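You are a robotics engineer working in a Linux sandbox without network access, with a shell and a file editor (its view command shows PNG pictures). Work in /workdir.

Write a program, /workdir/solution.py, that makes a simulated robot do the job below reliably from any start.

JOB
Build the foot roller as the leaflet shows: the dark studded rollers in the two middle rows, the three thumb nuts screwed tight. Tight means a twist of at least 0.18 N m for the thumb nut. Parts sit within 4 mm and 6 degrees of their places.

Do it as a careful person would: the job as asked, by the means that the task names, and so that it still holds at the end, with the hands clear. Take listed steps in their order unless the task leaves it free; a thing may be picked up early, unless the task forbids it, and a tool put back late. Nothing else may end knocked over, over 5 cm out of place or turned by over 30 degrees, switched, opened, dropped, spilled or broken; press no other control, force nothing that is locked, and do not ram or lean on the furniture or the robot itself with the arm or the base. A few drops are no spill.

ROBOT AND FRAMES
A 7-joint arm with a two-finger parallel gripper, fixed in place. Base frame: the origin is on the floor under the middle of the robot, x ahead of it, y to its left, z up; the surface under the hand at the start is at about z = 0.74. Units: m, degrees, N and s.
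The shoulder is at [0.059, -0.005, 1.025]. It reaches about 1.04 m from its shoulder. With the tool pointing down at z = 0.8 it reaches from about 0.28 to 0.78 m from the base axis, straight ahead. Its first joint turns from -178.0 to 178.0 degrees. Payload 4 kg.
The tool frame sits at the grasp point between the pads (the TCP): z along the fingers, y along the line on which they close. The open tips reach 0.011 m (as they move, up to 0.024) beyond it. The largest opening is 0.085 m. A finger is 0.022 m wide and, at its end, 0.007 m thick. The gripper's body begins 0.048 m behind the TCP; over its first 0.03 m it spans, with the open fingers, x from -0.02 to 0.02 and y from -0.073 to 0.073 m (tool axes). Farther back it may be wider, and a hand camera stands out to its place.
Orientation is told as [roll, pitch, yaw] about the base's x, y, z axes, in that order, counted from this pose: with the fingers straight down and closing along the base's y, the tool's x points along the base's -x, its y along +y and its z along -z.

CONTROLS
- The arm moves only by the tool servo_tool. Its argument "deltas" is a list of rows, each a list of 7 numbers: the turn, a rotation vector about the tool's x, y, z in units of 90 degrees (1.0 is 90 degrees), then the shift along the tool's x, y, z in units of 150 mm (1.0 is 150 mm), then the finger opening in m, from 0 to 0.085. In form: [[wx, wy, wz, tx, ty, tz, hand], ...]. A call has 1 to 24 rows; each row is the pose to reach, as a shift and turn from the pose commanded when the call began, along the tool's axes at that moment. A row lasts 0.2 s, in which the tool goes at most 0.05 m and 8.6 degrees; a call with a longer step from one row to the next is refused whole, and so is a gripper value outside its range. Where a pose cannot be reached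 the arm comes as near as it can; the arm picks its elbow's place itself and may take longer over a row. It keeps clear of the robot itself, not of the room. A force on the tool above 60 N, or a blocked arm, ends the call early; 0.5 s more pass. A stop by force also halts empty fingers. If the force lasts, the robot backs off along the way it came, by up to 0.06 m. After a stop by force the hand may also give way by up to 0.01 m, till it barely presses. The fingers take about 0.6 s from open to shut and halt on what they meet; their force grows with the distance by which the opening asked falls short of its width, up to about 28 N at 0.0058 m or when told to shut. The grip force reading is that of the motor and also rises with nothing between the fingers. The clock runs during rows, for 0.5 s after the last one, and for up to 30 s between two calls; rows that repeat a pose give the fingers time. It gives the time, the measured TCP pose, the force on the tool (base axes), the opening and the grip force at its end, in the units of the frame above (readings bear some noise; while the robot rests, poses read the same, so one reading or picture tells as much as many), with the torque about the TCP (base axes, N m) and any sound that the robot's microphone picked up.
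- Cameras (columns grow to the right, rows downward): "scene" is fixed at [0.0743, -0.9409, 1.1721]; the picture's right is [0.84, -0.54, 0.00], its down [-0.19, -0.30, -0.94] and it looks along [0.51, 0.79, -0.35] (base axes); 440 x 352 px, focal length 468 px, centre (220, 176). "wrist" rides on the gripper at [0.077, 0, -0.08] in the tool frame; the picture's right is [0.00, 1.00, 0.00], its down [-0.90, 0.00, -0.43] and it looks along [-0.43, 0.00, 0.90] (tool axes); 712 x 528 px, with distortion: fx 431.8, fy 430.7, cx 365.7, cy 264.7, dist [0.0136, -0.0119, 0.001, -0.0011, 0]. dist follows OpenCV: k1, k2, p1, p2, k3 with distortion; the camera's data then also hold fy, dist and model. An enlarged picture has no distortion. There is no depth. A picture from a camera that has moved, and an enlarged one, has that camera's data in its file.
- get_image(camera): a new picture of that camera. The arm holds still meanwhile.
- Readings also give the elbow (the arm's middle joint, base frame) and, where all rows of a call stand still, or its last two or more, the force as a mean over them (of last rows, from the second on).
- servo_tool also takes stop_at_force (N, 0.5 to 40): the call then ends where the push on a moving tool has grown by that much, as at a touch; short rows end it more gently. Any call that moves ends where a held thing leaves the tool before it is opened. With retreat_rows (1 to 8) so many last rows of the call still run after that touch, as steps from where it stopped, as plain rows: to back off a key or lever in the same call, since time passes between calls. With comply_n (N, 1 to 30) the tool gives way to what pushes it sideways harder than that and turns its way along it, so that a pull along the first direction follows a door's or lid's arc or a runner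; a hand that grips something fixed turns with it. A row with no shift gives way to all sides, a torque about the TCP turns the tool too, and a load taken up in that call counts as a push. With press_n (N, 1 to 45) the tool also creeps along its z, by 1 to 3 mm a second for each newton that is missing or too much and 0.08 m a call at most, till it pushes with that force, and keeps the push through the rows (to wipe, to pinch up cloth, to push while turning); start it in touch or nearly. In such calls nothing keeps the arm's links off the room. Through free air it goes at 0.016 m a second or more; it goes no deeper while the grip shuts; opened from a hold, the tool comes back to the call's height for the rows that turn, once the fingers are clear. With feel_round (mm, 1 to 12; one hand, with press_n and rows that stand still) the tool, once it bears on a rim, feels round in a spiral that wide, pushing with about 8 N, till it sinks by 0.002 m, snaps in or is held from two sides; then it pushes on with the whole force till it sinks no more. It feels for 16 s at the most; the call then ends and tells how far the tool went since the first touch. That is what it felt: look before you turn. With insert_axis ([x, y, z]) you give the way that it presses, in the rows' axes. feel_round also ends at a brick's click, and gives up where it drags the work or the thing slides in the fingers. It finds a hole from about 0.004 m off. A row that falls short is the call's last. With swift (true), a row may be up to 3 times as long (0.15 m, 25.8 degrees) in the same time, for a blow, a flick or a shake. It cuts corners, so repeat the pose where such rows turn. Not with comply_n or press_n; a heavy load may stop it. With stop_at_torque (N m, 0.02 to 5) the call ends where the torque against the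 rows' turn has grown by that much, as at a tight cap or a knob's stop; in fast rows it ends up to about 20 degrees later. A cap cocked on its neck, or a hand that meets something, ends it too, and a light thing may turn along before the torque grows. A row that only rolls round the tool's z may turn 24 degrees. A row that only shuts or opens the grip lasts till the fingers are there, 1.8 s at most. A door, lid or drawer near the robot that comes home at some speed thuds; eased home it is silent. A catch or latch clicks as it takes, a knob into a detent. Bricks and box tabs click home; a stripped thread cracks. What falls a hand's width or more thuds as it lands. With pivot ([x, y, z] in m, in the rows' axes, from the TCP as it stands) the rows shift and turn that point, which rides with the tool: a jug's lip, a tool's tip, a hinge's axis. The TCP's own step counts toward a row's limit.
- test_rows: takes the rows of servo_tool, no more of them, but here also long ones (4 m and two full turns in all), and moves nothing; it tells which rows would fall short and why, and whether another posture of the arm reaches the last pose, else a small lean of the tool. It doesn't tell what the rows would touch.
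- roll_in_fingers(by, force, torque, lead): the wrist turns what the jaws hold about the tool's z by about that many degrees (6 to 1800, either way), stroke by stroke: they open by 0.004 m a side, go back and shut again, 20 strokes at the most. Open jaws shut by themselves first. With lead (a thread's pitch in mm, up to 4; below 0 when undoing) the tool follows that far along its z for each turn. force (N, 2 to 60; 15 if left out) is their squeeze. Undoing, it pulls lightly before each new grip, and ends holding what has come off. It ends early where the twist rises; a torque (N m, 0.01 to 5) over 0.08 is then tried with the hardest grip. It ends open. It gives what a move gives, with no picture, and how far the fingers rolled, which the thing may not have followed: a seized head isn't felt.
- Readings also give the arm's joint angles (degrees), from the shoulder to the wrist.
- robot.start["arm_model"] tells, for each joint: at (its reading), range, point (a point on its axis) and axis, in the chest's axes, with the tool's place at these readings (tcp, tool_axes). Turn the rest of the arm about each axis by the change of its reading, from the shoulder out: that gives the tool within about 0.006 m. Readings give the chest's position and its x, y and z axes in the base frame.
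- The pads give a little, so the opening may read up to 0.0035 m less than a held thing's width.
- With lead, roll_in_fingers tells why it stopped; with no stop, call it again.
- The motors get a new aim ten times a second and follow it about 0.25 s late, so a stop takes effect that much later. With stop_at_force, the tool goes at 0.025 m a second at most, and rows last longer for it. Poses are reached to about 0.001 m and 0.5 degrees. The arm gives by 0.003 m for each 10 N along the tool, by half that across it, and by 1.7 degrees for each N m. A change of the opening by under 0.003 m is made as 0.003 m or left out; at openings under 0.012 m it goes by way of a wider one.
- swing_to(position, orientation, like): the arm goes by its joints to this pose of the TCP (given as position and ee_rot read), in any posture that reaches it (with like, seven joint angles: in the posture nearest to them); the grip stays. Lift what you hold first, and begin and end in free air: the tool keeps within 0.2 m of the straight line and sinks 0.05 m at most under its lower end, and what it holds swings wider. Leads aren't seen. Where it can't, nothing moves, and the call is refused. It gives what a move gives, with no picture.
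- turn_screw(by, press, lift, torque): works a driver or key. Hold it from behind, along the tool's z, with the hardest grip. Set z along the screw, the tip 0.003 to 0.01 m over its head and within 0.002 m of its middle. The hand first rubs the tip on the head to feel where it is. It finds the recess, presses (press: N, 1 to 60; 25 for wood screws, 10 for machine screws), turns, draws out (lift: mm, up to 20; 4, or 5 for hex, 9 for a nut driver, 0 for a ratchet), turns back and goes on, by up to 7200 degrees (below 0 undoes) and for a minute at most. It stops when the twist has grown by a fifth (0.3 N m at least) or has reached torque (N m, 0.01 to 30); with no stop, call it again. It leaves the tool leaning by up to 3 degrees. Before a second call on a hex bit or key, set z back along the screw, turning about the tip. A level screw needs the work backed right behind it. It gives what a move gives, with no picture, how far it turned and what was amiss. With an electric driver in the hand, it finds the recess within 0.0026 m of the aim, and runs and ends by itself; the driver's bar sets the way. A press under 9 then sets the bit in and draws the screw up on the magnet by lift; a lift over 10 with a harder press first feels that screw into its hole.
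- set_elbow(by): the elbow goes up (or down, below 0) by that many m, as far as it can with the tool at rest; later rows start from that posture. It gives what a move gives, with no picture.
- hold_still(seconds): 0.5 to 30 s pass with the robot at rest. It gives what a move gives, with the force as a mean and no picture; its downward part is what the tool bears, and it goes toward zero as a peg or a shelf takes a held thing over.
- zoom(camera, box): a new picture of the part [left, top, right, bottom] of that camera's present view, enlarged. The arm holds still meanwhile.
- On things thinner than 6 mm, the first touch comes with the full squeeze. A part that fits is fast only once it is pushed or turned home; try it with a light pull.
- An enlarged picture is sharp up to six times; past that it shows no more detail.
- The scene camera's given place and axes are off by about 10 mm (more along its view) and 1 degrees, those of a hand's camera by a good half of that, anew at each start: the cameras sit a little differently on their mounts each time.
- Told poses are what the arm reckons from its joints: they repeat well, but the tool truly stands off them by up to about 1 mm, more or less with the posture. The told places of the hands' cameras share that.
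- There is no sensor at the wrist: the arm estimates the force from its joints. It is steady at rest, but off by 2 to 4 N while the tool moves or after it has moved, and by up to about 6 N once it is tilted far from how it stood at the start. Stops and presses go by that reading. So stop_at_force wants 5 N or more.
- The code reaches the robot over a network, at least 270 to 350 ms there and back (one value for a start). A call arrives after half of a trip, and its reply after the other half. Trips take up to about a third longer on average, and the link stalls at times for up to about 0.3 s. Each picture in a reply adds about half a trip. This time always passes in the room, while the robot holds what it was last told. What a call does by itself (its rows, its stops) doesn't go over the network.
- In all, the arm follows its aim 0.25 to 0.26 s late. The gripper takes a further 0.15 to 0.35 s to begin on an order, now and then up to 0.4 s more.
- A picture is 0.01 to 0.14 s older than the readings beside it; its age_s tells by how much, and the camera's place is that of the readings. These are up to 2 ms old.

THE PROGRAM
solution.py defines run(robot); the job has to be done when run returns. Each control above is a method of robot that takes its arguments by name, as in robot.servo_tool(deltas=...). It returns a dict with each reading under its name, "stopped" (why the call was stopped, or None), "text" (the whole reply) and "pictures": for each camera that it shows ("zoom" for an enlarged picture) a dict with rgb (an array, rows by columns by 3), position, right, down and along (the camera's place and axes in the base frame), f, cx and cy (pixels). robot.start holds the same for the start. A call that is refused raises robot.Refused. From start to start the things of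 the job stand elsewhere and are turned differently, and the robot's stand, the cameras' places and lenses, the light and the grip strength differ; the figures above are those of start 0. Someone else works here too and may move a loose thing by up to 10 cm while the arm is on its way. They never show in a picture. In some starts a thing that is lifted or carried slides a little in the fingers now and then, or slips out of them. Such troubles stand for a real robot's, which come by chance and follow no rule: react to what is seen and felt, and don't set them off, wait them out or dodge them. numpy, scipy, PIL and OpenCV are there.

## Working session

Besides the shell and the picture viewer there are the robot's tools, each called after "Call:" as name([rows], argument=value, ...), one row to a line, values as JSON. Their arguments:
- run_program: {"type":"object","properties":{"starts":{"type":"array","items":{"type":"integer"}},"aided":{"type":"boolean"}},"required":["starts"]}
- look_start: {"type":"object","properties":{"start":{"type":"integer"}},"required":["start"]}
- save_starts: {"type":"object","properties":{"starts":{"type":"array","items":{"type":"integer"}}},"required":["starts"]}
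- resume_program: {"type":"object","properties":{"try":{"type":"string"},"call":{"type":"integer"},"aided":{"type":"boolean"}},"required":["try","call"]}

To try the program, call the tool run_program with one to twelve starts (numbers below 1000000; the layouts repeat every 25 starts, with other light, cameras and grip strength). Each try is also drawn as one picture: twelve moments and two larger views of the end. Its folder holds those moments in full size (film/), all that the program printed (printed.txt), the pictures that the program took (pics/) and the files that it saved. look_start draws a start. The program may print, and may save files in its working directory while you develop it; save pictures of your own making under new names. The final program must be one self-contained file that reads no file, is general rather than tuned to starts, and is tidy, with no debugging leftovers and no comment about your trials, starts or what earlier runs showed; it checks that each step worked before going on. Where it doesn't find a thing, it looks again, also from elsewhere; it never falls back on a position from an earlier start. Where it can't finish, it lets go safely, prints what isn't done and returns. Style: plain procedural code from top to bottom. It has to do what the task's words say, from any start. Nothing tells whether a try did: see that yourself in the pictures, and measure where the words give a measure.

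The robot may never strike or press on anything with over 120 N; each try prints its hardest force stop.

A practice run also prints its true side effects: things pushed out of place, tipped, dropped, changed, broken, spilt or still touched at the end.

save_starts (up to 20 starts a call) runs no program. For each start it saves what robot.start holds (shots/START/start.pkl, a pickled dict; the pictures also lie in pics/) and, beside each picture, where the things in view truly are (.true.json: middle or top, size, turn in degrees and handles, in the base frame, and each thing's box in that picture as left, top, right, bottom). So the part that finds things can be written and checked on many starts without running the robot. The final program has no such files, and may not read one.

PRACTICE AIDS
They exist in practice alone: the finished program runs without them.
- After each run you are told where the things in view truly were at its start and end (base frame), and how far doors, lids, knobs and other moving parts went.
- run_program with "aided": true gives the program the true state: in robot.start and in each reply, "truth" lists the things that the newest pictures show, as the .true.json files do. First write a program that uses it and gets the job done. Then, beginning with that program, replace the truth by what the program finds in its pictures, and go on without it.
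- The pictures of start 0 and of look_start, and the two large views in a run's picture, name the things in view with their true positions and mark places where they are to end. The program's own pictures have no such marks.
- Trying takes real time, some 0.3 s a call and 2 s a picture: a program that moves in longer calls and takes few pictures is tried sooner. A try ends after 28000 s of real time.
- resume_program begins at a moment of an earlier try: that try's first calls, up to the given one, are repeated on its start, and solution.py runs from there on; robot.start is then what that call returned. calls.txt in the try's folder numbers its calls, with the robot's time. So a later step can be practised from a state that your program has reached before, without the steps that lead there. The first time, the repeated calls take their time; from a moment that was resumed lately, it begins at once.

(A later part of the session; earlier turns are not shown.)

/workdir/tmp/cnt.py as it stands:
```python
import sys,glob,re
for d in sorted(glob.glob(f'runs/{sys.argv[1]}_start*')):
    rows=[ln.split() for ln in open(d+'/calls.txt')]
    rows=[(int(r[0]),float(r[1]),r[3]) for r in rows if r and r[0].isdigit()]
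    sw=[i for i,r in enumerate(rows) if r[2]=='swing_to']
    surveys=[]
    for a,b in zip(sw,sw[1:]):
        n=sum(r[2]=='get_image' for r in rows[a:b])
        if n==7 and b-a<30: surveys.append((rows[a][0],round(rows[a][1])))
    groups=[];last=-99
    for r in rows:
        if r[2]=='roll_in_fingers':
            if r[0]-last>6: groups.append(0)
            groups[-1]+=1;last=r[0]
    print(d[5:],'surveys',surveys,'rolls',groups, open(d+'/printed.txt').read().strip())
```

```bash
cd /workdir; python tmp/cnt.py 050; cat runs/050_start401/printed.txt; ls runs/050_start401 | head; wc -l src/*.py
```

```text
050_start400 surveys [(2, 8)] rolls [6, 7, 5] The foot roller is built.
050_start401 surveys [(2, 8), (377, 670), (432, 792), (487, 914), (540, 1033), (596, 1154), (647, 1271), (702, 1391), (758, 1513), (813, 1635), (869, 1756), (924, 1879), (979, 2002), (1035, 2125), (1091, 2246)] rolls [] Not done: 1 x cover rail not in place; 3 x thumb nut not in place.
050_start402 surveys [(2, 10)] rolls [5, 5, 5] The foot roller is built.
050_start403 surveys [(2, 10)] rolls [5, 5, 5] The foot roller is built.
050_start404 surveys [(2, 10)] rolls [5, 5, 5] The foot roller is built.
050_start405 surveys [(2, 10)] rolls [5, 5, 5] The foot roller is built.
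050_start406 surveys [(2, 8)] rolls [5, 5, 5] The foot roller is built.
050_start407 surveys [(2, 8)] rolls [5, 6, 4] The foot roller is built.
050_start408 surveys [(2, 10), (120, 240), (261, 520), (382, 753), (501, 987)] rolls [5, 5, 5] The foot roller is built.
050_start409 surveys [(2, 10)] rolls [5, 5, 5] The foot roller is built.
050_start410 surveys [(2, 12)] rolls [5, 5, 5] The foot roller is built.
050_start411 surveys [(2, 10), (405, 757)] rolls [5, 5, 5] The foot roller is built.
Not done: 1 x cover rail not in place; 3 x thumb nut not in place.
calls.txt
film
film.png
pics
printed.txt
solution.py
    17 src/c1.py
    88 src/dev.py
    22 src/e1.py
    51 src/e2.py
    23 src/e3.py
    30 src/e4.py
    14 src/e5.py
    10 src/e6.py
    63 src/explib.py
   243 src/p1_base.py
   215 src/p2_shapes.py
   233 src/p3_see.py
   287 src/p4_room.py
   317 src/p5_find.py
   310 src/p6_steps.py
    25 src/stress.py
    14 src/stress2.py
    25 src/stress3.py
    17 src/stress4.py
  2004 total
```

View /workdir/runs/050_start401/film.png

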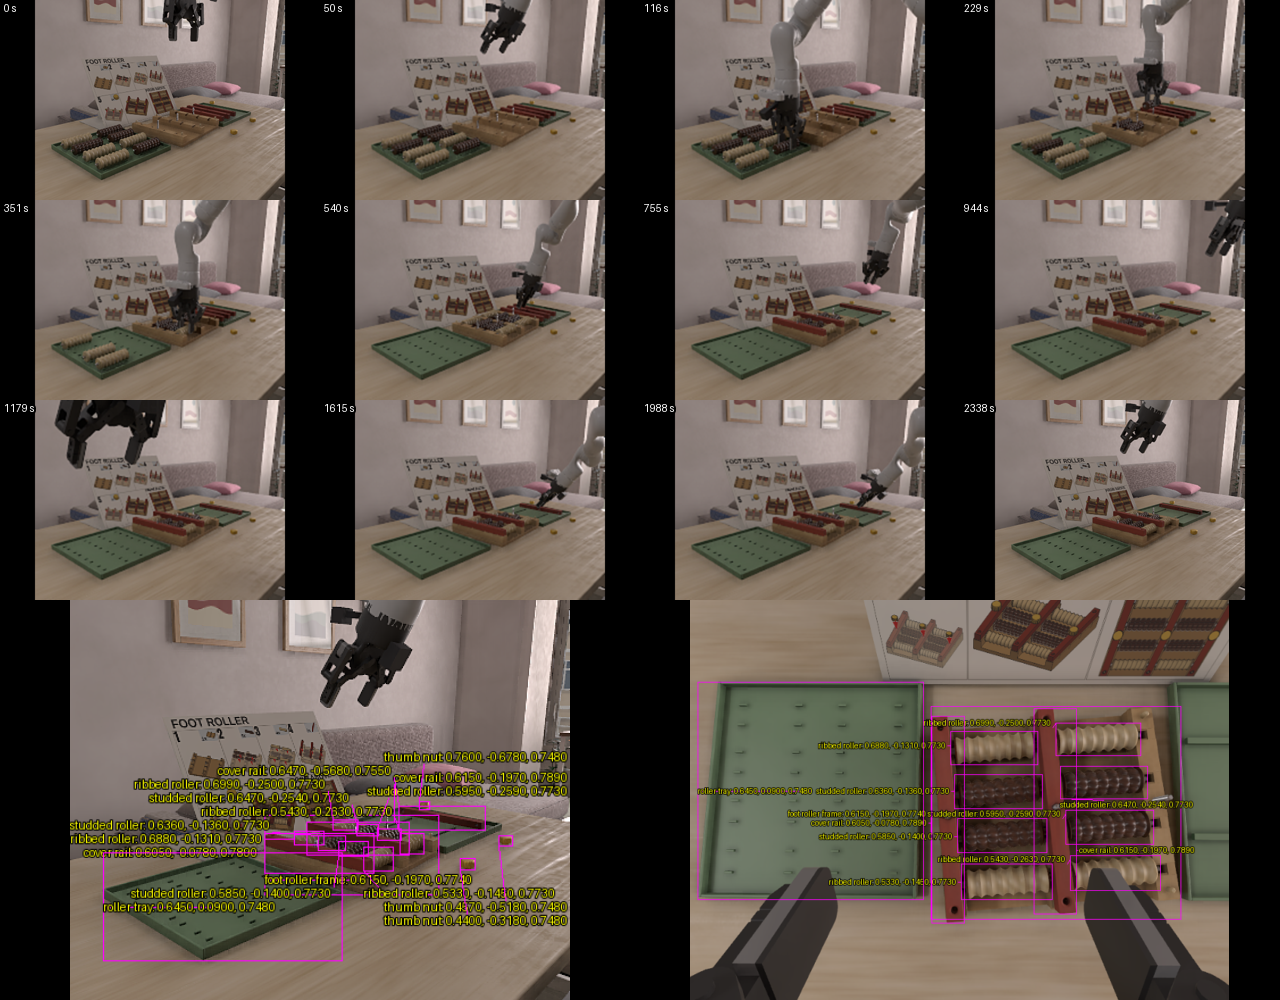

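```bash
cd /workdir; cat src/p5_find.py src/p6_steps.py
```

```text
# ---------------------------------------------------------------- finding things

def view_middle(view, height):
    camera = view.tool @ S.mount
    return camera[:3, 3] + camera[:3, 2] * (height - camera[2, 3]) / camera[2, 2]


def on_table(place):
    """The level pose on the table nearest to a frame's, taking the half turn that points away from the robot."""
    return pose([*place[:2, 3], TABLE], turn(nearest_angle(2 * heading(place[:3, 0]), 0) / 2 * Z))


def rise():
    """Lifts the hand clear of everything and brings it to the middle of the table."""
    goal = pose([OVERVIEW[0][0], OVERVIEW[0][1], OVERVIEW_Z], attitude(180, OVERVIEW[0][2]))
    if S.frame and S.tool[2, 3] < OVERVIEW_Z - 0.01:
        travel(pose(goal[:3, 3], S.tool[:3, :3]))
    move(shifted(S.tool, max(0, OVERVIEW_Z - S.tool[2, 3]) * Z))
    swing(goal)


def overview(aside=0.0):
    """Pictures of the whole table from above."""
    rise()
    set_fingers(OPEN)
    views = []
    for x, y, lean in OVERVIEW:
        move(pose([x - abs(aside) / 2, y + aside, OVERVIEW_Z], attitude(180, lean)))
        views.append(look())
    rise()
    return views


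def find_frame(views):
    """The view that shows the frame best and the frame as it shows there, or None."""
    found = []
    for view in views:
        known = [S.frame.place] if S.frame else []
        for guess in known + spot(view, "frame", view_middle(view, TABLE), 0.33, 0.003)[:3]:
            seen = fit([view], "frame", on_table(guess), (0.01, 0.01, 0.01, 1, 1, 3), reaches=(8, 6, 4, 3, 2, 2))
            if seen.match > 0.4 and seen.share > 0.25:
                found.append((view, seen))
    return max(found, key=lambda pair: pair[1].match * pair[1].share ** 0.25, default=None)


def solve_mount(given, sightings):
    """Sets the camera's mount, the frame's place and the joints' offsets to suit every sighting. Gives the misfit."""
    def places(unknowns):
        return given @ small_move(unknowns[:6]), S.frame.place @ small_move([*unknowns[6:8], 0, 0, 0, unknowns[8]])

    def errors(unknowns):
        mount, frame = places(unknowns)
        found = [unknowns[:3] / 0.008, unknowns[3:6] / 0.012, unknowns[9:] / 0.1]
        for view, seen in sightings:
            off = inv(frame) @ true_pose(view.reply, unknowns[9:]) @ mount @ seen
            found += [off[:3, 3] / 0.0005, Rotation.from_matrix(off[:3, :3]).as_rotvec() / 0.003]
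        return np.concatenate(found)

    result = least_squares(errors, np.zeros(16), x_scale=[0.01] * 9 + [0.1] * 7, loss="soft_l1")
    (S.mount, S.frame.place), S.offsets = places(result.x), result.x[9:]
    return np.sqrt(np.mean(result.fun[13:] ** 2))


def sight_frame(view):
    """The frame's pose to the camera in a picture, or None."""
    view.tool = true_pose(view.reply, S.offsets)
    places = around(S.frame.place, *[steps_to(0.016, 0.001)] * 2, steps_to(0.006, 0.006), [0], [0], [0])
    seen = fit([view], "frame", best_of([view], "frame", places), (0.005, 0.005, 0.005, 1, 1, 1))
    return inv(view.tool @ S.mount) @ seen.place if seen.match > 0.5 else None


def calibrate(view, seen):
    """Finds how the camera truly sits on the hand by looking at the frame from several sides."""
    given, views = S.mount, [view]
    S.frame = thing("frame", on_table(seen.place))
    solve_mount(given, [(view, inv(view.tool @ S.mount) @ seen.place)])
    for x, y, z, yaw, lean, toward in FRAME_VIEWS:
        move(shifted(pose([x, y, z], attitude(yaw, lean, toward)), S.frame.place[:3, 3]))
        views.append(look())
        sightings = [(view, seen) for view in views if (seen := sight_frame(view)) is not None]
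        misfit = solve_mount(given, sightings) if sightings else np.inf
    if len(sightings) < len(FRAME_VIEWS) or misfit > 2:
        S.mount, S.offsets, S.frame = given, 0, None
        return False
    S.doubt = 0.001
    return True


def find_leaflet(views):
    """The leaflet, which stands behind the frame, or None."""
    behind = pose(S.frame.place[:3, 3] + (WALL_END + FOOT_X + 0.05) * X)
    places = around(behind, steps_to(0.05, 0.003), steps_to(0.075, 0.003), [0], [0], [0], steps_to(6, 1))
    views = sorted(views, key=lambda view: -seen_edges(view, "leaflet", behind, ())[1])[:3]
    guesses = [best_of([view], "leaflet", places) for view in views]
    for view in views:
        guesses += [fit([view], "leaflet", guess, (0.003, 0.003, 1e-4, 0.01, 0.01, 1)).place for guess in guesses[:3]]
    matches = [np.mean([agreement(view, seen_edges(view, "leaflet", guess, ())[0], [guess])[0] for view in views])
               for guess in guesses]
    return thing("leaflet", guesses[np.argmax(matches)]) if max(matches) > 0.2 else None


def find_trays(views):
    """The green trays, each measured in the picture taken most nearly from above it."""
    found, cell = [], 0.001
    for view in views:
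        grid, pixels, free = level_grid(view, view_middle(view, TABLE + TRAY_TOP), 0.33, cell, ())
        green = (sample(tinted(view, "tray"), pixels) * free > 0.5).astype(np.uint8)
        green = cv2.morphologyEx(green, cv2.MORPH_OPEN, np.ones((3, 3)))
        for contour in cv2.findContours(green, cv2.RETR_EXTERNAL, cv2.CHAIN_APPROX_SIMPLE)[0]:
            middle, size, yaw = cv2.minAreaRect(contour)
            size, yaw = size[::1 - 2 * (round(yaw / 90) % 2)], yaw - 90 * round(yaw / 90)
            if 0.24 < min(size) * cell and max(size) * cell < 0.32:
                place = pose([*grid[0, 0, :2] + np.array(middle) * cell, TABLE], turn(yaw * Z))
                found.append((norm((place[:3, 3] - eye_of(view))[:2]), tray(place, *(np.array(size) + 1) * cell / 2)))
    trays = []
    for _, one in sorted(found, key=lambda pair: pair[0]):
        if all(gap(one.place, other.place)[0] > 0.15 for other in trays):
            trays.append(one)
    return trays


def resting_height(kind, point):
    """The height of the middle of such a part where it lies level there."""
    for one in S.fixtures:
        if one.kind == "tray" and (abs(carry(inv(one.place), point)[:2]) < one.half).all():
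            return TABLE + HALF[kind][2] + (TRAY_CLEATS if kind == "rail" else TRAY_FLOOR)
    return TABLE + HALF[kind][2]


def at_height(view, place, height):
    """The place moved along the line of sight to that height."""
    ray = place[:3, 3] - eye_of(view)
    return shifted(place, ray * (height - place[2, 3]) / ray[2])


def screens():
    """The large things that may hide a part."""
    return [one for one in S.fixtures + [S.frame] + built_parts() if one.kind != "tray"]


def bulk(things):
    """The solids of these things without their pins and studs."""
    return [solid for solid in placed_solids(things) if solid[2] is None or solid[1][1] > PIN + 1e-6]


def judge(views, kind, guess, spread, reaches=REACHES):
    """Fits a loose part and scores it by shape, colour and room. Its merit is that score, or zero if it is unlikely."""
    seen = fit(views, kind, guess, spread, screens(), reaches)
    colour, ribbing = surface(views, seen)
    sunk = -clearances(carry(seen.place, skin(seen.solids[0], 0.006)), bulk(screens())).min()
    seen.score = seen.match * colour * seen.share ** 0.5 / (1 + (max(0, sunk - 0.002) / 0.006) ** 2)
    likely = seen.match > 0.3 and seen.share > 0.35 and colour > 0.6 and (kind not in ROLLERS or ribbing > RIBBING)
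    seen.merit = seen.score * likely
    return seen


def overlap(a, others):
    """Whether the core of a part lies within one of these things."""
    core = carry(a.place, steps_to(HALF[a.kind][0] - 0.009, 0.004)[:, None] * X)
    return clearances(core, bulk(others)).min() < min(HALF[a.kind]) / 3


def level_parts(view, kind, middle, span, cell):
    """What may be parts of a kind that lie level on the table or in a tray, each with its merit."""
    return [judge([view], kind, at_height(view, guess, resting_height(kind, guess[:3, 3])), LEVEL_SPREAD)
            for guess in spot(view, kind, middle, span, cell, screens()[:1])[:16]]


def missing(kind):
    return sum(step[0] == kind for step in STEPS) - sum(part.kind == kind for part in S.built + S.loose)


def admit(found):
    """Adds the best of these finds to the loose parts, as long as some are missing."""
    for one in sorted(found, key=lambda one: -one.merit):
        if one.merit > 0 and missing(one.kind) and not overlap(one, [S.frame] + built_parts() + S.loose):
            S.loose.append(one)


def learn_colours(views):
    """Notes the colours that the rollers have in this light."""
    for kind in ROLLERS:
        bins = [colour_bins(view)[ndimage.binary_erosion(silhouette(view, one), iterations=3)]
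                for view, one in product(views, S.loose)
                if one.kind == kind and in_sight(view, carry(one.place, skin(one.solids[0], 0.02)), screens()).all()]
        if bins and kind not in S.palettes:
            S.palettes[kind] = histogram(np.concatenate(bins))


def survey(aside):
    """Looks over the table and notes where everything is. Gives the pictures, or none without frame or leaflet."""
    views = overview(aside)
    if not S.fixtures:
        S.table_tint = np.median([view.tints[:300:4, ::4] for view in views[-3:]], (0, 1, 2))
    sighting = find_frame(views)
    if S.frame is None:
        if not (sighting and calibrate(*sighting)):
            return []
        for view in views:
            view.tool = true_pose(view.reply, S.offsets)
    elif sighting and not near(on_table(sighting[1].place), S.frame.place, 0.003, 1):
        S.frame.place = on_table(sighting[1].place)
    leaflet = S.fixtures[0] if S.fixtures else find_leaflet(views)
    if leaflet is None:
        return []
    S.fixtures, S.loose = [leaflet] + find_trays(views), []
    admit([one for view, kind in product(views, GRIPS) if missing(kind)
           for one in level_parts(view, kind, view_middle(view, TABLE + TRAY_FLOOR + HALF[kind][2]), 0.36, 0.002)])
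    learn_colours(views)
    return views


def close_views(point):
    """Pictures of a spot from three sides."""
    rolls = np.array([pose(axes=turn(roll * Z)) for roll in range(0, 360, 30)])
    ways = np.array([turn(side * Z) @ turn(lean * Y) for side in range(0, 360, 30) for lean in (10, 22, 35, 50)])
    cameras = np.array([pose(point, way @ FINGERS_DOWN) for way in ways])[:, None] @ rolls
    tools = (cameras @ pose([0, 0.025, -VIEW_DISTANCE]) @ inv(S.mount)).reshape(-1, 4, 4)
    views = []
    for side in (180, 60, -60):
        costs = 20 * norm(ways[:, :, 2] - turn(side * Z) @ turn(22 * Y) @ Z, axis=1)
        plan = cheapest(tools, costs.repeat(len(rolls)), np.full(len(tools), OPEN), surroundings())
        if plan and travel(plan.tool, OPEN):
            views.append(look())
    return views


def evidence(views, kind, points):
    """How strongly the pictures show a part not yet known at each of these points: from -1 to 1."""
    known = S.fixtures[:1] + [one for one in built_parts() + S.loose if one.kind == kind]
    votes = np.zeros((len(views), len(points)))
    for view, row in zip(views, votes):
        image = 2 * likeness(view, kind) - 1
        for one in known:
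            image[ndimage.binary_dilation(silhouette(view, one), iterations=2) & (image > 0)] = 0
        image = cv2.GaussianBlur(image, (0, 0), 0.5 * min(HALF[kind]) * view.lens[0, 0] / (eye_of(view)[2] - TABLE))
        row[:] = ndimage.map_coordinates(image, project(view, points).T[::-1], order=0)
    likely = np.flatnonzero(votes.max(0) > 0)
    if len(likely):
        votes[:, likely] *= [in_sight(view, points[likely], screens()) for view in views]
        votes[:, likely[clearances(points[likely], bulk(surroundings())) < min(HALF[kind]) - 0.005]] = -1
    return votes.sum(0) / (0.5 + (abs(votes) > 1e-6).sum(0))


def suspects(views, kind, low, high, cell):
    """The likeliest places between two corners for a part that lies in any way, best first."""
    grid = np.stack(np.meshgrid(*map(np.arange, low, high, [cell] * 3), indexing="ij"), -1)
    half = HALF[kind][0] - 0.009
    border = int(half / cell) + 2
    field = np.pad(evidence(views, kind, grid.reshape(-1, 3)).reshape(grid.shape[:3]), border)
    field[:, :, :border] = -1
    step = np.degrees(cell / half)
    ways = around(pose(), [0], [0], [0], [0], [0], np.arange(0, 180, step))[:, None] @ around(
        pose(), [0], [0], [0], [0], steps_to(min(45, np.degrees(0.04 / half)), step), [0])
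    ways = ways.reshape(-1, 4, 4)[:1 if kind == "nut" else None]
    cores = np.rint(ways[:, None, :3, 0] * steps_to(half, half / 5)[:, None] / cell).astype(int)
    strides = np.array(field.strides) // field.itemsize
    middles = np.argsort(-field.ravel())[:min(2000, (field > 0).sum())]
    scores = np.array([field.ravel()[middle + cores @ strides].mean(1) for middle in middles]).reshape(-1, len(ways))
    points = low + cell * (np.transpose(np.unravel_index(middles, field.shape)) - border)
    found = []
    for best in np.argsort(2 * points[:, 2] - scores.max(1)):
        one = thing(kind, shifted(ways[scores[best].argmax()], points[best]))
        if len(found) < 4 and scores[best].max() > 0.05 and not overlap(one, found):
            found.append(one)
    return found


def settle(views, guess):
    """Fits a part that lies in any way, from a rough guess. Gives the best few fits."""
    kind, half = guess.kind, HALF[guess.kind][0]
    if kind == "nut":
        places = [pose(guess.place[:3, 3], turn(side * Z) @ turn(tilt * Y)) for tilt in range(0, 181, 30)
                  for side in np.arange(0, 360, 360 / round(1 + 11 * np.sin(np.radians(tilt))))]
        places = [best_of(views, kind, around(place, *[steps_to(0.009, 0.0015)] * 3, [0], [0], [0]), screens())
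                  for place in places]
    else:
        places, angle = [], np.degrees(0.0015 / half)
        for roll in range(-60, 91, 30) if kind == "rail" else [0]:
            place = guess.place @ pose(axes=turn(roll * X))
            for _ in range(2):
                place = best_of(views, kind, around(place, steps_to(0.015, 0.003), steps_to(0.0045, 0.0015),
                                                    steps_to(0.009, 0.003), [0], steps_to(6 * angle, 2 * angle),
                                                    steps_to(3 * angle, angle)), screens(), blur=2.5)
            places.append(best_of(views, kind, around(place, steps_to(0.03, 0.0015), *[steps_to(0.001, 0.001)] * 2,
                                                      [0], [0], [0]), screens()))
    found = [judge(views, kind, place, FREE_SPREAD[kind], (5, 3)) for place in places]
    return [judge(views, kind, one.place, FREE_SPREAD[kind]) for one in sorted(found, key=lambda one: -one.score)[:4]]


def examine(kind, point):
    """Looks closely round a spot for parts of a kind, however they lie."""
    point = np.r_[point[:2], TABLE + 0.035]
    views = close_views(point)
    if len(views) < 2:
        return
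    seen = fit(views, "frame", S.frame.place, (0.002, 0.002, 0.0005, 0.1, 0.1, 0.7))
    if seen.match > 0.35 and seen.share > 0.3:
        S.frame.place = seen.place
< truncated lines 302-303 >
...oose):
            admit(settle(views, guess))


def take_stock(kind, point, aside):
    """Finds out anew where things are. Parts of this kind that have moved are looked at closely, first near a point."""
    before = S.loose
    views = survey(aside)
    moved = [one for one in S.loose if one.kind == kind and all(gap(one.place, old.place)[0] > 0.004 for old in before)]
    S.loose = [one for one in S.loose if not any(one is other for other in moved)]
    points = [one.place[:3, 3] for one in suspects(views, kind, *WORK_SPACE, 0.007)[:3] + moved] + [point]
    for number, point in enumerate(points):
        if missing(kind) and all(norm((point - other)[:2]) > 0.05 for other in points[:number]):
            examine(kind, point)
    admit(moved)


# ---------------------------------------------------------------- the steps

def holding():
    return S.held is not None and S.width > 0.012


def in_fingers(kind, place):
    """A part in the tool frame once the jaws have centred and squared it."""
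    x, z = place[:3, 0] * (1, 0, 1), place[:3, 2] * (1, 0, 1)
    if kind == "nut":
        x, z = (np.cross(-Y, z), z) if S.width > 0.021 else (X, Y * np.sign(place[1, 2]))
    elif kind == "rail" and abs(place[1, 2]) > 0.7:
        z = Y
    else:
        z = np.cross(x, Y) * -np.sign(x[0])
    x, z = x / norm(x), z / norm(z)
    return thing(kind, pose(place[:3, 3] * (1, 0, 1), np.c_[x, np.cross(z, x), z]))


def straighten():
    """Brings the arm back to its usual posture if it has drifted from it."""
    if abs(S.joints[2]) > 40 or abs(S.joints[4]) > 60 or S.joints[5] < 0:
        rise()


def see_again(part):
    """Finds a loose part again from close by; it may have been moved. Tells whether it is there, or hidden."""
    view = look()
    kind, point = part.kind, part.place[:3, 3]
    level = abs(point[2] - resting_height(kind, point)) < 0.002 and part.place[2, 2] > 0.99
    same = judge([view], kind, part.place, LEVEL_SPREAD if level else np.divide(FREE_SPREAD[kind], 3))
    found = level_parts(view, kind, np.r_[point[:2], resting_height(kind, point)], 0.2, 0.001) if level else []
    others = [one for one in built_parts() + S.loose if one is not part] + [S.frame]
    best = max([same] + [one for one in found if not overlap(one, others)], key=lambda one: one.merit)
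    if best.merit > 0:
        unmoved = gap(same.place, part.place)[0] < 0.004 and same.merit > 0.8 * best.merit
        part.place = (same if unmoved else best).place
    return best.merit > 0 or bool(between_rollers(part)) or seen_edges(view, kind, part.place, screens())[1] < 0.5


def reach_for(part, grasp):
    """Brings the open fingers round a loose part. Gives the grasp as it was last planned, or None."""
    for _ in range(4):
        planned_for = part.place
        if not (travel(raised(grasp.tool, LOOK_UP), grasp.opening) and see_again(part)):
            break
        better = grasp if near(part.place, planned_for, 0.0008, 2) else plan_grasp(part)
        if better is None:
            break
        grasp = better
        if near(raised(grasp.tool, LOOK_UP), S.tool, 0.006, 8) and grasp.opening == S.opening:
            align(raised(grasp.tool, LOOK_UP))
            move(grasp.tool, step=0.005, touch=7)
            if gap(S.tool, grasp.tool)[0] < 0.004 and (between_rollers(part) or align(grasp.tool)):
                return grasp
            move(raised(S.tool, LOOK_UP))
            break
    S.missed.append(grasp.tool)
    return None


def pick(part, grasp):
    """Takes a loose part. Tells whether the fingers hold it firmly enough to build it in."""
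    grasp = reach_for(part, grasp)
    S.loose = [one for one in S.loose if one is not part]
    if grasp is None:
        return False
    if between_rollers(part):
        move(shifted(grasp.tool, -PINCH_DEPTH * Z), step=0.002)
    set_fingers(0)
    S.held = in_fingers(part.kind, inv(S.tool) @ part.place)
    caught_more = grasp.firm and S.width > GRIPS[part.kind].width + 0.003
    if caught_more or not holding():
        S.missed.append(grasp.tool)
        release(grasp.opening)
        return False
    lift = max(LOOK_UP, GRIPS[part.kind].hover)
    return move(shifted(S.tool, lift * Z), step=0.015) and holding() and grasp.firm


def drag(part):
    """Draws a part that the fingers have no room to grip to a freer spot, with the fingertips resting on it.

    A round part rolls half as far as they go, so it is taken along in short strokes that keep it under them.
    """
    plan = plan_drag(part)
    if not (plan and travel(shifted(plan.tool, LOOK_UP * Z), OPEN / 10)):
        return
    set_fingers(0)
    strokes = round(norm(plan.way) / STROKE) if plan.rolls else 1
    for start in np.arange(strokes) / strokes:
        if not move(shifted(plan.tool, start * plan.way), step=0.005, touch=7):
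            break
        move(shifted(S.tool, -0.008 * Z), step=0.002, touch=6)
        move(shifted(S.tool, -PRESS * Z), step=0.002)
        move(shifted(S.tool, (2 / strokes if plan.rolls else 1) * plan.way), step=0.004, touch=20)
        move(shifted(S.tool, 0.012 * Z), step=0.004)
    move(shifted(S.tool, LOOK_UP * Z), step=0.01)


def release(opening):
    """Opens the fingers that far and draws them up."""
    S.held = None
    set_fingers(opening)
    move(raised(S.tool, LOOK_UP), step=0.01)


def see_held(view):
    """Finds where the part now sits in the fingers; it may have slid."""
    kind, guess = S.held.kind, view.tool @ S.held.place
    seen = fit([view], kind, guess, (0.001, 0.0006, 0.0005, 0.3, 0.7, 0.3))
    places = around(guess, steps_to(0.02, 0.001), [0], steps_to(0.012, 0.002), [0], steps_to(24, 3), [0])
    slid = fit([view], kind, best_of([view], kind, places), (0.003, 0.0006, 0.003, 0.3, 3, 0.3))
    if slid.match > seen.match + 0.04:
        seen = slid
    if seen.match > 0.25:
        S.held.place = inv(view.tool) @ seen.place
    return seen.match > 0.25


def see_frame(view, *others):
    """Finds the frame, with what is built into it, as it shows from here behind these things."""
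    spread = (0.002, 0.002, 0.0006, 0.15, 0.15, 0.7)
    guess = on_table(S.frame.place)
    seen = fit([view], "frame", guess, spread, others)
    places = around(guess, *[steps_to(0.012, 0.001)] * 2, [0], [0], [0], steps_to(3, 1))
    pushed = fit([view], "frame", best_of([view], "frame", places, others), spread, others)
    if pushed.match > seen.match + 0.04:
        seen = pushed
    if seen.match > 0.3:
        S.frame.place = seen.place
    return seen.match > 0.3


def insert(seat):
    """Sets the held part into its seat, or a little to one side if it catches. Tells whether it went right down."""
    hover = GRIPS[S.held.kind].hover * Z
    aims = [shifted(seat, NUDGE * way) for way in (0 * X, X, -X, Y, -Y)]
    plan = plan_seating(S.frame.place @ seat)
    for _ in range(9):
        if plan is None or not travel(shifted(plan.tool, hover)) or not holding():
            return False
        view = look()
        if not (holding() and see_held(view) and see_frame(view, thing(S.held.kind, S.tool @ S.held.place))):
            return False
        plan = plan_seating(S.frame.place @ aims[0])
        if plan is None or not near(shifted(plan.tool, hover), S.tool, 0.005, 4):
            continue
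        align(shifted(plan.tool, hover))
        if holding():
            move(shifted(plan.tool, -0.001 * Z), step=0.004, touch=6)
        if not holding():
            return False
        move(shifted(S.tool, -PRESS * Z), step=0.002)
        proud = S.tool[2, 3] - plan.tool[2, 3]
        move(shifted(S.tool, PRESS / 2 * Z))
        if proud < 0.002:
            return holding()
        down, is_nut = S.tool, S.held.kind == "nut"
        if not move(shifted(down, hover - proud * Z), step=0.005, touch=8 * is_nut):
            # A nut that resists a light pull is on its thread after all.
            return is_nut and holding() and move(down, step=0.002)
        aims = aims[1:] + aims[:1]
    return False


def lies_in(part, seat, slack=0.0):
    """Whether a part lies in that seat, or no more than the slack above it."""
    off = inv(S.frame.place @ seat) @ part.place
    straight = off[2, 2] > 0.95 if part.kind == "nut" else abs(off[0, 0]) > 0.996
    unrolled = part.kind != "rail" or abs(off[2, 2]) > 0.95
    return abs(off[:2, 3]).max() < 0.0035 and -0.0035 < off[2, 3] < 0.0035 + slack and straight and unrolled


def sits_right(kind, seat):
    """Looks whether a part that has been let go lies in its seat."""
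    view = look()
    see_frame(view, thing(kind, S.frame.place @ seat))
    seen = fit([view], kind, S.frame.place @ seat, (0.002, 0.002, 0.002, 2, 2, 2), [S.frame], reaches=(10, 6, 4, 3, 2))
    return seen.match > 0.25 and surface([view], seen)[0] > 0.6 and lies_in(seen, seat)


def twist(point, by, torque):
    """Turns the nut with the tool at that point. Tells whether the twist rose to that torque."""
    if not align(pose(point, attitude(S.yaw))):
        return False
    try:
        reply = S.robot.roll_in_fingers(by=by, force=15, torque=torque, lead=NUT_LEAD)
    except S.robot.Refused:
        return False
    read(reply, reply["joint angles"][-1] - S.joints[-1])
    S.opening = round(S.width, 3)
    return "torque asked" in (reply["stopped"] or "")


def tighten(seat):
    """Screws the nut that sits on a stud down and as tight as asked or as the grip allows. Tells whether it is down."""
    straighten()
    point = carry(S.frame.place @ seat, (TIP - 0.002) * Z)
    grip = pose(point, attitude(easy_yaw(point)))
    if not (travel(raised(grip, LOOK_UP), NUT_GRIP.opening) and see_frame(look())):
        return False
    grip[:3, 3] = point = carry(S.frame.place @ seat, (TIP - 0.002) * Z)
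    align(raised(grip, LOOK_UP))
    move(grip, step=0.005, touch=7)
    snug = near(S.tool, grip, 0.004, 3) and any(twist(point, 720, SNUG_TORQUE) for _ in range(5))
    if snug and not any(twist(point, 45, torque) for torque in TIGHT_TORQUES):
        S.undone.append("a thumb nut is screwed down, but the fingers slip on it before it feels tight")
    set_fingers(max(S.opening, NUT_GRIP.opening))
    move(raised(S.tool, LOOK_UP), step=0.01)
    return snug


def rests():
    """The ways in which the held part may be set down, best first: each with the height of its middle."""
    kind, as_held = S.held.kind, pose(axes=(S.tool @ S.held.place)[:3, :3])
    ways = [pose(HALF[kind][2] * Z, turn(yaw * Z)) for yaw in (90, 45, 135)]
    if kind == "nut":
        ways += [pose((KNURL + 0.005) * Z, turn(yaw * Z) @ turn(90 * Y)) for yaw in (90, -90, 0, 180)]
    if kind == "rail":
        # Set on its edge just past its balance, a rail that lay on its side tips upright.
        ways += [pose(0.0175 * Z, turn(yaw * Z) @ turn(roll * X)) for yaw in (90, 45, 135) for roll in (33, -33)]
    return ways + [shifted(as_held, (0.003 - carry(as_held, skin(solids(kind)[0], 0.01))[:, 2].min()) * Z)]


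def put_aside():
    """Sets what the fingers hold down on a free spot of the table and lets go."""
    if holding():
        placed = placed_solids(surroundings())
        spots = [np.array([x, y, TABLE]) for x in (0.43, 0.39) for y in S.frame.place[1, 3] + steps_to(0.3, 0.05)]
        spots.sort(key=lambda point: norm(point - S.tool[:3, 3]))
        for way, point in product(rests(), spots):
            rest = shifted(way, point)
            free = distances(carry(rest, skin(solids(S.held.kind)[0], 0.01)), placed).min() > 0.03
            plan = plan_seating(rest) if free else None
            if plan and travel(shifted(plan.tool, LOOK_UP / 2 * Z)):
                move(shifted(plan.tool, -0.012 * Z), step=0.004, touch=6)
                break
            if not holding():
                break
    if S.held:
        release(GRIPS[S.held.kind].opening)


def build_in(steps):
    """Does one of these steps, which all take the same kind of part. Gives the step that is done, or None."""
    kind = steps[0].kind
    slack = NUT_TRAVEL * (kind == "nut")
    parts = [one for one in S.loose if one.kind == kind]
    part, step = next(((part, step) for part, step in product(parts, steps) if lies_in(part, step.seat, slack)),
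                      (None, steps[0]))
    if part:
        S.loose = [one for one in S.loose if one is not part]
    else:
        # What lies on top of something goes first, then what is nearest.
        parts.sort(key=lambda one: (one.place[2, 3] < resting_height(kind, one.place[:3, 3]) + 0.004,
                                    gap(one.place, S.frame.place @ step.seat)[0]))
        straighten()
        part, grasp = next(((part, grasp) for part in parts if (grasp := plan_grasp(part))), (None, None))
        if parts and (part is None or len(S.missed) > 2):
            S.missed = []
            return drag(part or parts[0])
        if not (part and pick(part, grasp) and insert(shifted(step.seat, slack * Z))):
            return None
        release(GRIPS[kind].opening)
        if kind != "nut":
            return step if sits_right(kind, step.seat) else None
    return step if kind != "nut" or tighten(step.seat) and sits_right(kind, step.seat) else None


def work_through(steps):
    """Does the steps kind by kind, taking stock anew after each mishap. Gives those that are left."""
    failures = 0
    while steps and failures < ATTEMPTS:
        done = build_in([step for step in steps if step.kind == steps[0].kind])
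        if done:
            S.built, S.missed = S.built + [done], []
            steps, failures = [step for step in steps if step is not done], 0
        else:
            put_aside()
            take_stock(steps[0].kind, S.tool[:3, 3], ASIDES[failures % len(ASIDES)])
            failures += 1
    return steps


def run(robot):
    S.robot, S.arm, S.offsets, S.opening, S.held = robot, robot.start["arm_model"], 0, OPEN, None
    S.yaw = easy_yaw(np.array(robot.start["position"])) + robot.start["joint angles"][-1]
    read(robot.start)

    # How the camera sits on the hand, by how much that may be off, and the rollers' colours once they are seen.
    camera = robot.start["pictures"]["wrist"]
    S.mount = inv(S.tool) @ pose(camera["position"], np.c_[camera["right"], camera["down"], camera["along"]])
    S.doubt, S.palettes = 0.006, {}

    # The frame, the leaflet and trays, the loose parts, the steps done, the grasps that failed, and what is amiss.
    S.frame, S.fixtures, S.loose, S.built, S.missed, S.undone = None, [], [], [], [], []

    steps = [SimpleNamespace(kind=kind, seat=pose(place, turn(yaw * Z))) for kind, place, yaw in STEPS]
    if any(survey(aside) for aside in ASIDES):
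        steps = work_through(steps)
    else:
        S.undone.append("the frame and its leaflet were not found")
    rise()
    for kind, name in NAMES.items():
        if count := sum(step.kind == kind for step in steps):
            S.undone.append(f"{count} x {name} not in place")
    print("Not done: " + "; ".join(S.undone) + "." if S.undone else "The foot roller is built.")
```

```bash
cd /workdir; sed -n 340,435p runs/050_start401/calls.txt | cut -c1-150; ls runs/050_start401/pics | grep png | tr '\n' ' ' | cut -c1-3000
```

```text
340 607.6 s servo_tool
341 611.6 s servo_tool
342 612.9 s servo_tool
343 614.1 s hold_still
344 614.4 s get_image
345 616.4 s servo_tool
346 617.6 s servo_tool
347 618.8 s servo_tool
348 619.9 s servo_tool
349 623.5 s servo_tool
350 624.9 s servo_tool
351 626.1 s servo_tool
352 627.5 s servo_tool
353 629.7 s servo_tool
354 631.0 s hold_still
355 631.3 s get_image
356 633.2 s servo_tool
357 636.2 s servo_tool
358 638.7 s servo_tool
359 640.0 s hold_still
360 640.2 s get_image
361 643.2 s servo_tool
362 644.4 s servo_tool
363 645.6 s servo_tool
364 646.8 s servo_tool
365 649.4 s servo_tool
366 650.5 s servo_tool
367 651.7 s servo_tool
368 652.9 s servo_tool
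369 654.1 s servo_tool
370 655.5 s servo_tool
371 657.5 s servo_tool
372 659.1 s servo_tool
373 660.7 s servo_tool
374 662.9 s servo_tool
375 666.7 s servo_tool
376 667.9 s servo_tool
377 669.8 s swing_to
378 671.4 s servo_tool
379 672.5 s servo_tool
380 673.8 s hold_still
381 674.1 s get_image
382 677.5 s servo_tool
383 678.8 s hold_still
384 679.1 s get_image
385 681.5 s servo_tool
386 682.8 s hold_still
387 683.1 s get_image
388 688.7 s servo_tool
389 689.9 s servo_tool
390 691.2 s hold_still
391 691.5 s get_image
392 694.3 s servo_tool
393 695.6 s hold_still
394 695.9 s get_image
395 699.3 s servo_tool
396 700.6 s hold_still
397 700.9 s get_image
398 704.3 s servo_tool
399 705.5 s hold_still
400 705.8 s get_image
401 707.2 s servo_tool
402 711.9 s swing_to
403 725.6 s servo_tool
404 726.9 s hold_still
405 727.2 s get_image
406 731.0 s servo_tool
407 732.3 s hold_still
408 732.6 s get_image
409 735.4 s servo_tool
410 736.7 s hold_still
411 737.0 s get_image
412 755.5 s servo_tool
413 758.5 s servo_tool
414 761.0 s servo_tool
415 762.2 s hold_still
416 762.5 s get_image
417 764.0 s servo_tool
418 765.1 s servo_tool
419 766.3 s servo_tool
420 767.5 s servo_tool
421 770.3 s servo_tool
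422 771.5 s servo_tool
423 772.7 s servo_tool
424 773.9 s servo_tool
425 775.1 s servo_tool
426 777.2 s servo_tool
427 779.2 s servo_tool
428 781.9 s servo_tool
429 784.1 s servo_tool
430 788.1 s servo_tool
431 789.3 s servo_tool
432 792.0 s swing_to
433 793.8 s servo_tool
434 795.8 s servo_tool
435 797.1 s hold_still
000_scene.png 000_wrist.png 006_wrist.png 010_wrist.png 014_wrist.png 019_wrist.png 023_wrist.png 027_wrist.png 030_wrist.png 038_wrist.png 042_wrist.png 046_wrist.png 050_wrist.png 057_wrist.png 077_wrist.png 090_wrist.png 096_wrist.png 1001_wrist.png 1005_wrist.png 1008_wrist.png 1011_wrist.png 1014_wrist.png 1019_wrist.png 1022_wrist.png 1025_wrist.png 1030_wrist.png 1051_wrist.png 1054_wrist.png 1057_wrist.png 1061_wrist.png 1064_wrist.png 1067_wrist.png 1070_wrist.png 1075_wrist.png 1078_wrist.png 1081_wrist.png 1087_wrist.png 1108_wrist.png 1111_wrist.png 1114_wrist.png 1118_wrist.png 111_wrist.png 1121_wrist.png 1124_wrist.png 1127_wrist.png 1132_wrist.png 1135_wrist.png 1138_wrist.png 1144_wrist.png 1165_wrist.png 1168_wrist.png 1171_wrist.png 1175_wrist.png 1178_wrist.png 1181_wrist.png 1184_wrist.png 1190_wrist.png 1193_wrist.png 1196_wrist.png 124_wrist.png 130_wrist.png 148_wrist.png 160_wrist.png 166_wrist.png 185_wrist.png 197_wrist.png 202_wrist.png 220_wrist.png 232_wrist.png 237_wrist.png 251_wrist.png 262_wrist.png 268_wrist.png 286_wrist.png 298_wrist.png 303_wrist.png 321_wrist.png 333_wrist.png 339_wrist.png 356_wrist.png 368_wrist.png 373_wrist.png 390_wrist.png 401_wrist.png 407_wrist.png 429_wrist.png 432_wrist.png 435_wrist.png 439_wrist.png 442_wrist.png 445_wrist.png 449_wrist.png 454_wrist.png 457_wrist.png 460_wrist.png 466_wrist.png 487_wrist.png 490_wrist.png 493_wrist.png 497_wrist.png 500_wrist.png 503_wrist.png 506_wrist.png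 512_wrist.png 515_wrist.png 518_wrist.png 523_wrist.png 544_wrist.png 547_wrist.png 550_wrist.png 554_wrist.png 557_wrist.png 561_wrist.png 564_wrist.png 569_wrist.png 572_wrist.png 575_wrist.png 581_wrist.png 599_wrist.png 602_wrist.png 605_wrist.png 610_wrist.png 613_wrist.png 616_wrist.png 619_wrist.png 625_wrist.png 628_wrist.png 631_wrist.png 637_wrist.png 657_wrist.png 660_wrist.png 663_wrist.png 667_wrist.png 671_wrist.png 674_wrist.png 677_wrist.png 682_wrist.png 685_wrist.png 688_wrist.png 694_wrist.png 710_wrist.png 713_wrist.png 716_wrist.png 720_wrist.png 723_wrist.png 726_wrist.png 729_wrist.png 735_wrist.png 738_wrist.png 741_wrist.png 746_wrist.png 767_wrist.png 770_wrist.png 773_wrist.png 777_wrist.png 780_wrist.png 783_wrist.png 786_wrist.png 791_wrist.png 795_wrist.png 798_wrist.png 803_wrist.png 824_wrist.png 827_wrist.png 830_wrist.png 835_wrist.png 838_wrist.png 841_wrist.png 844_wrist.png 849_wrist.png 852_wrist.png 855_wrist.png 860_wrist.png 881_wrist.png 884_wrist.png 887_wrist.png 891_wrist.png 894_wrist.png 897_wrist.png 900_wrist.png 906_wrist.png 909_wrist.png 913_wrist.png 918_wrist.png 938_wrist.png 941_wrist.png 944_wrist.png 948_wrist.png 951_wrist.png 954_wrist.png 958_wrist.png 963_wrist.png 966_wrist.png 969_wrist.png 974_wrist.png 994_wrist.png 998_wrist.png 
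```

```bash
cd /workdir; cat tmp/ev.py; python - <<'E'
from PIL import Image
fs=['368','373','390','401','407','454','457','460','466']
import glob
fs=['373','390','401','407','454','457','460','466','523']
W,H=712,528
im=Image.new('RGB',(W*3*2//3,H*3*2//3))
for i,f in enumerate(fs):
    a=Image.open(f'runs/050_start401/pics/{f}_wrist.png').resize((W*2//3,H*2//3))
    im.paste(a,((i%3)*(W*2//3),(i//3)*(H*2//3)))
im.save('tmp/o.png')
E
```

```text
import sys,glob,os
from PIL import Image, ImageDraw
run=sys.argv[1]; ev=[a.split(':') for a in sys.argv[3:]]
W,H=320,237
sheet=Image.new('RGB',(W*5,H*len(ev)))
for r,(s,c) in enumerate(ev):
    c=int(c); d=f'runs/{run}_start{s}'
    fs=sorted(glob.glob(d+'/pics/*_wrist.png'),key=lambda f:int(os.path.basename(f).split('_')[0]))[1:]
    rows=[ln.split() for ln in open(d+'/calls.txt')]
    n=[(int(x[0]),x[1]) for x in rows if len(x)>3 and x[3]=='get_image']
    assert len(n)==len(fs),(len(n),len(fs))
    before=[(f,k) for f,k in zip(fs,n) if k[0]<=c][-2:]
    after=[(f,k) for f,k in zip(fs,n) if k[0]>c]
    for col,(f,k) in enumerate(before+[after[0],after[7],after[8]]):
        im=Image.open(f).convert('RGB').resize((W,H)); ImageDraw.Draw(im).text((4,4),f'{s} call {k[0]} {k[1]}s',fill=(255,255,0))
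        sheet.paste(im,(col*W,r*H))
sheet.save(sys.argv[2])
```

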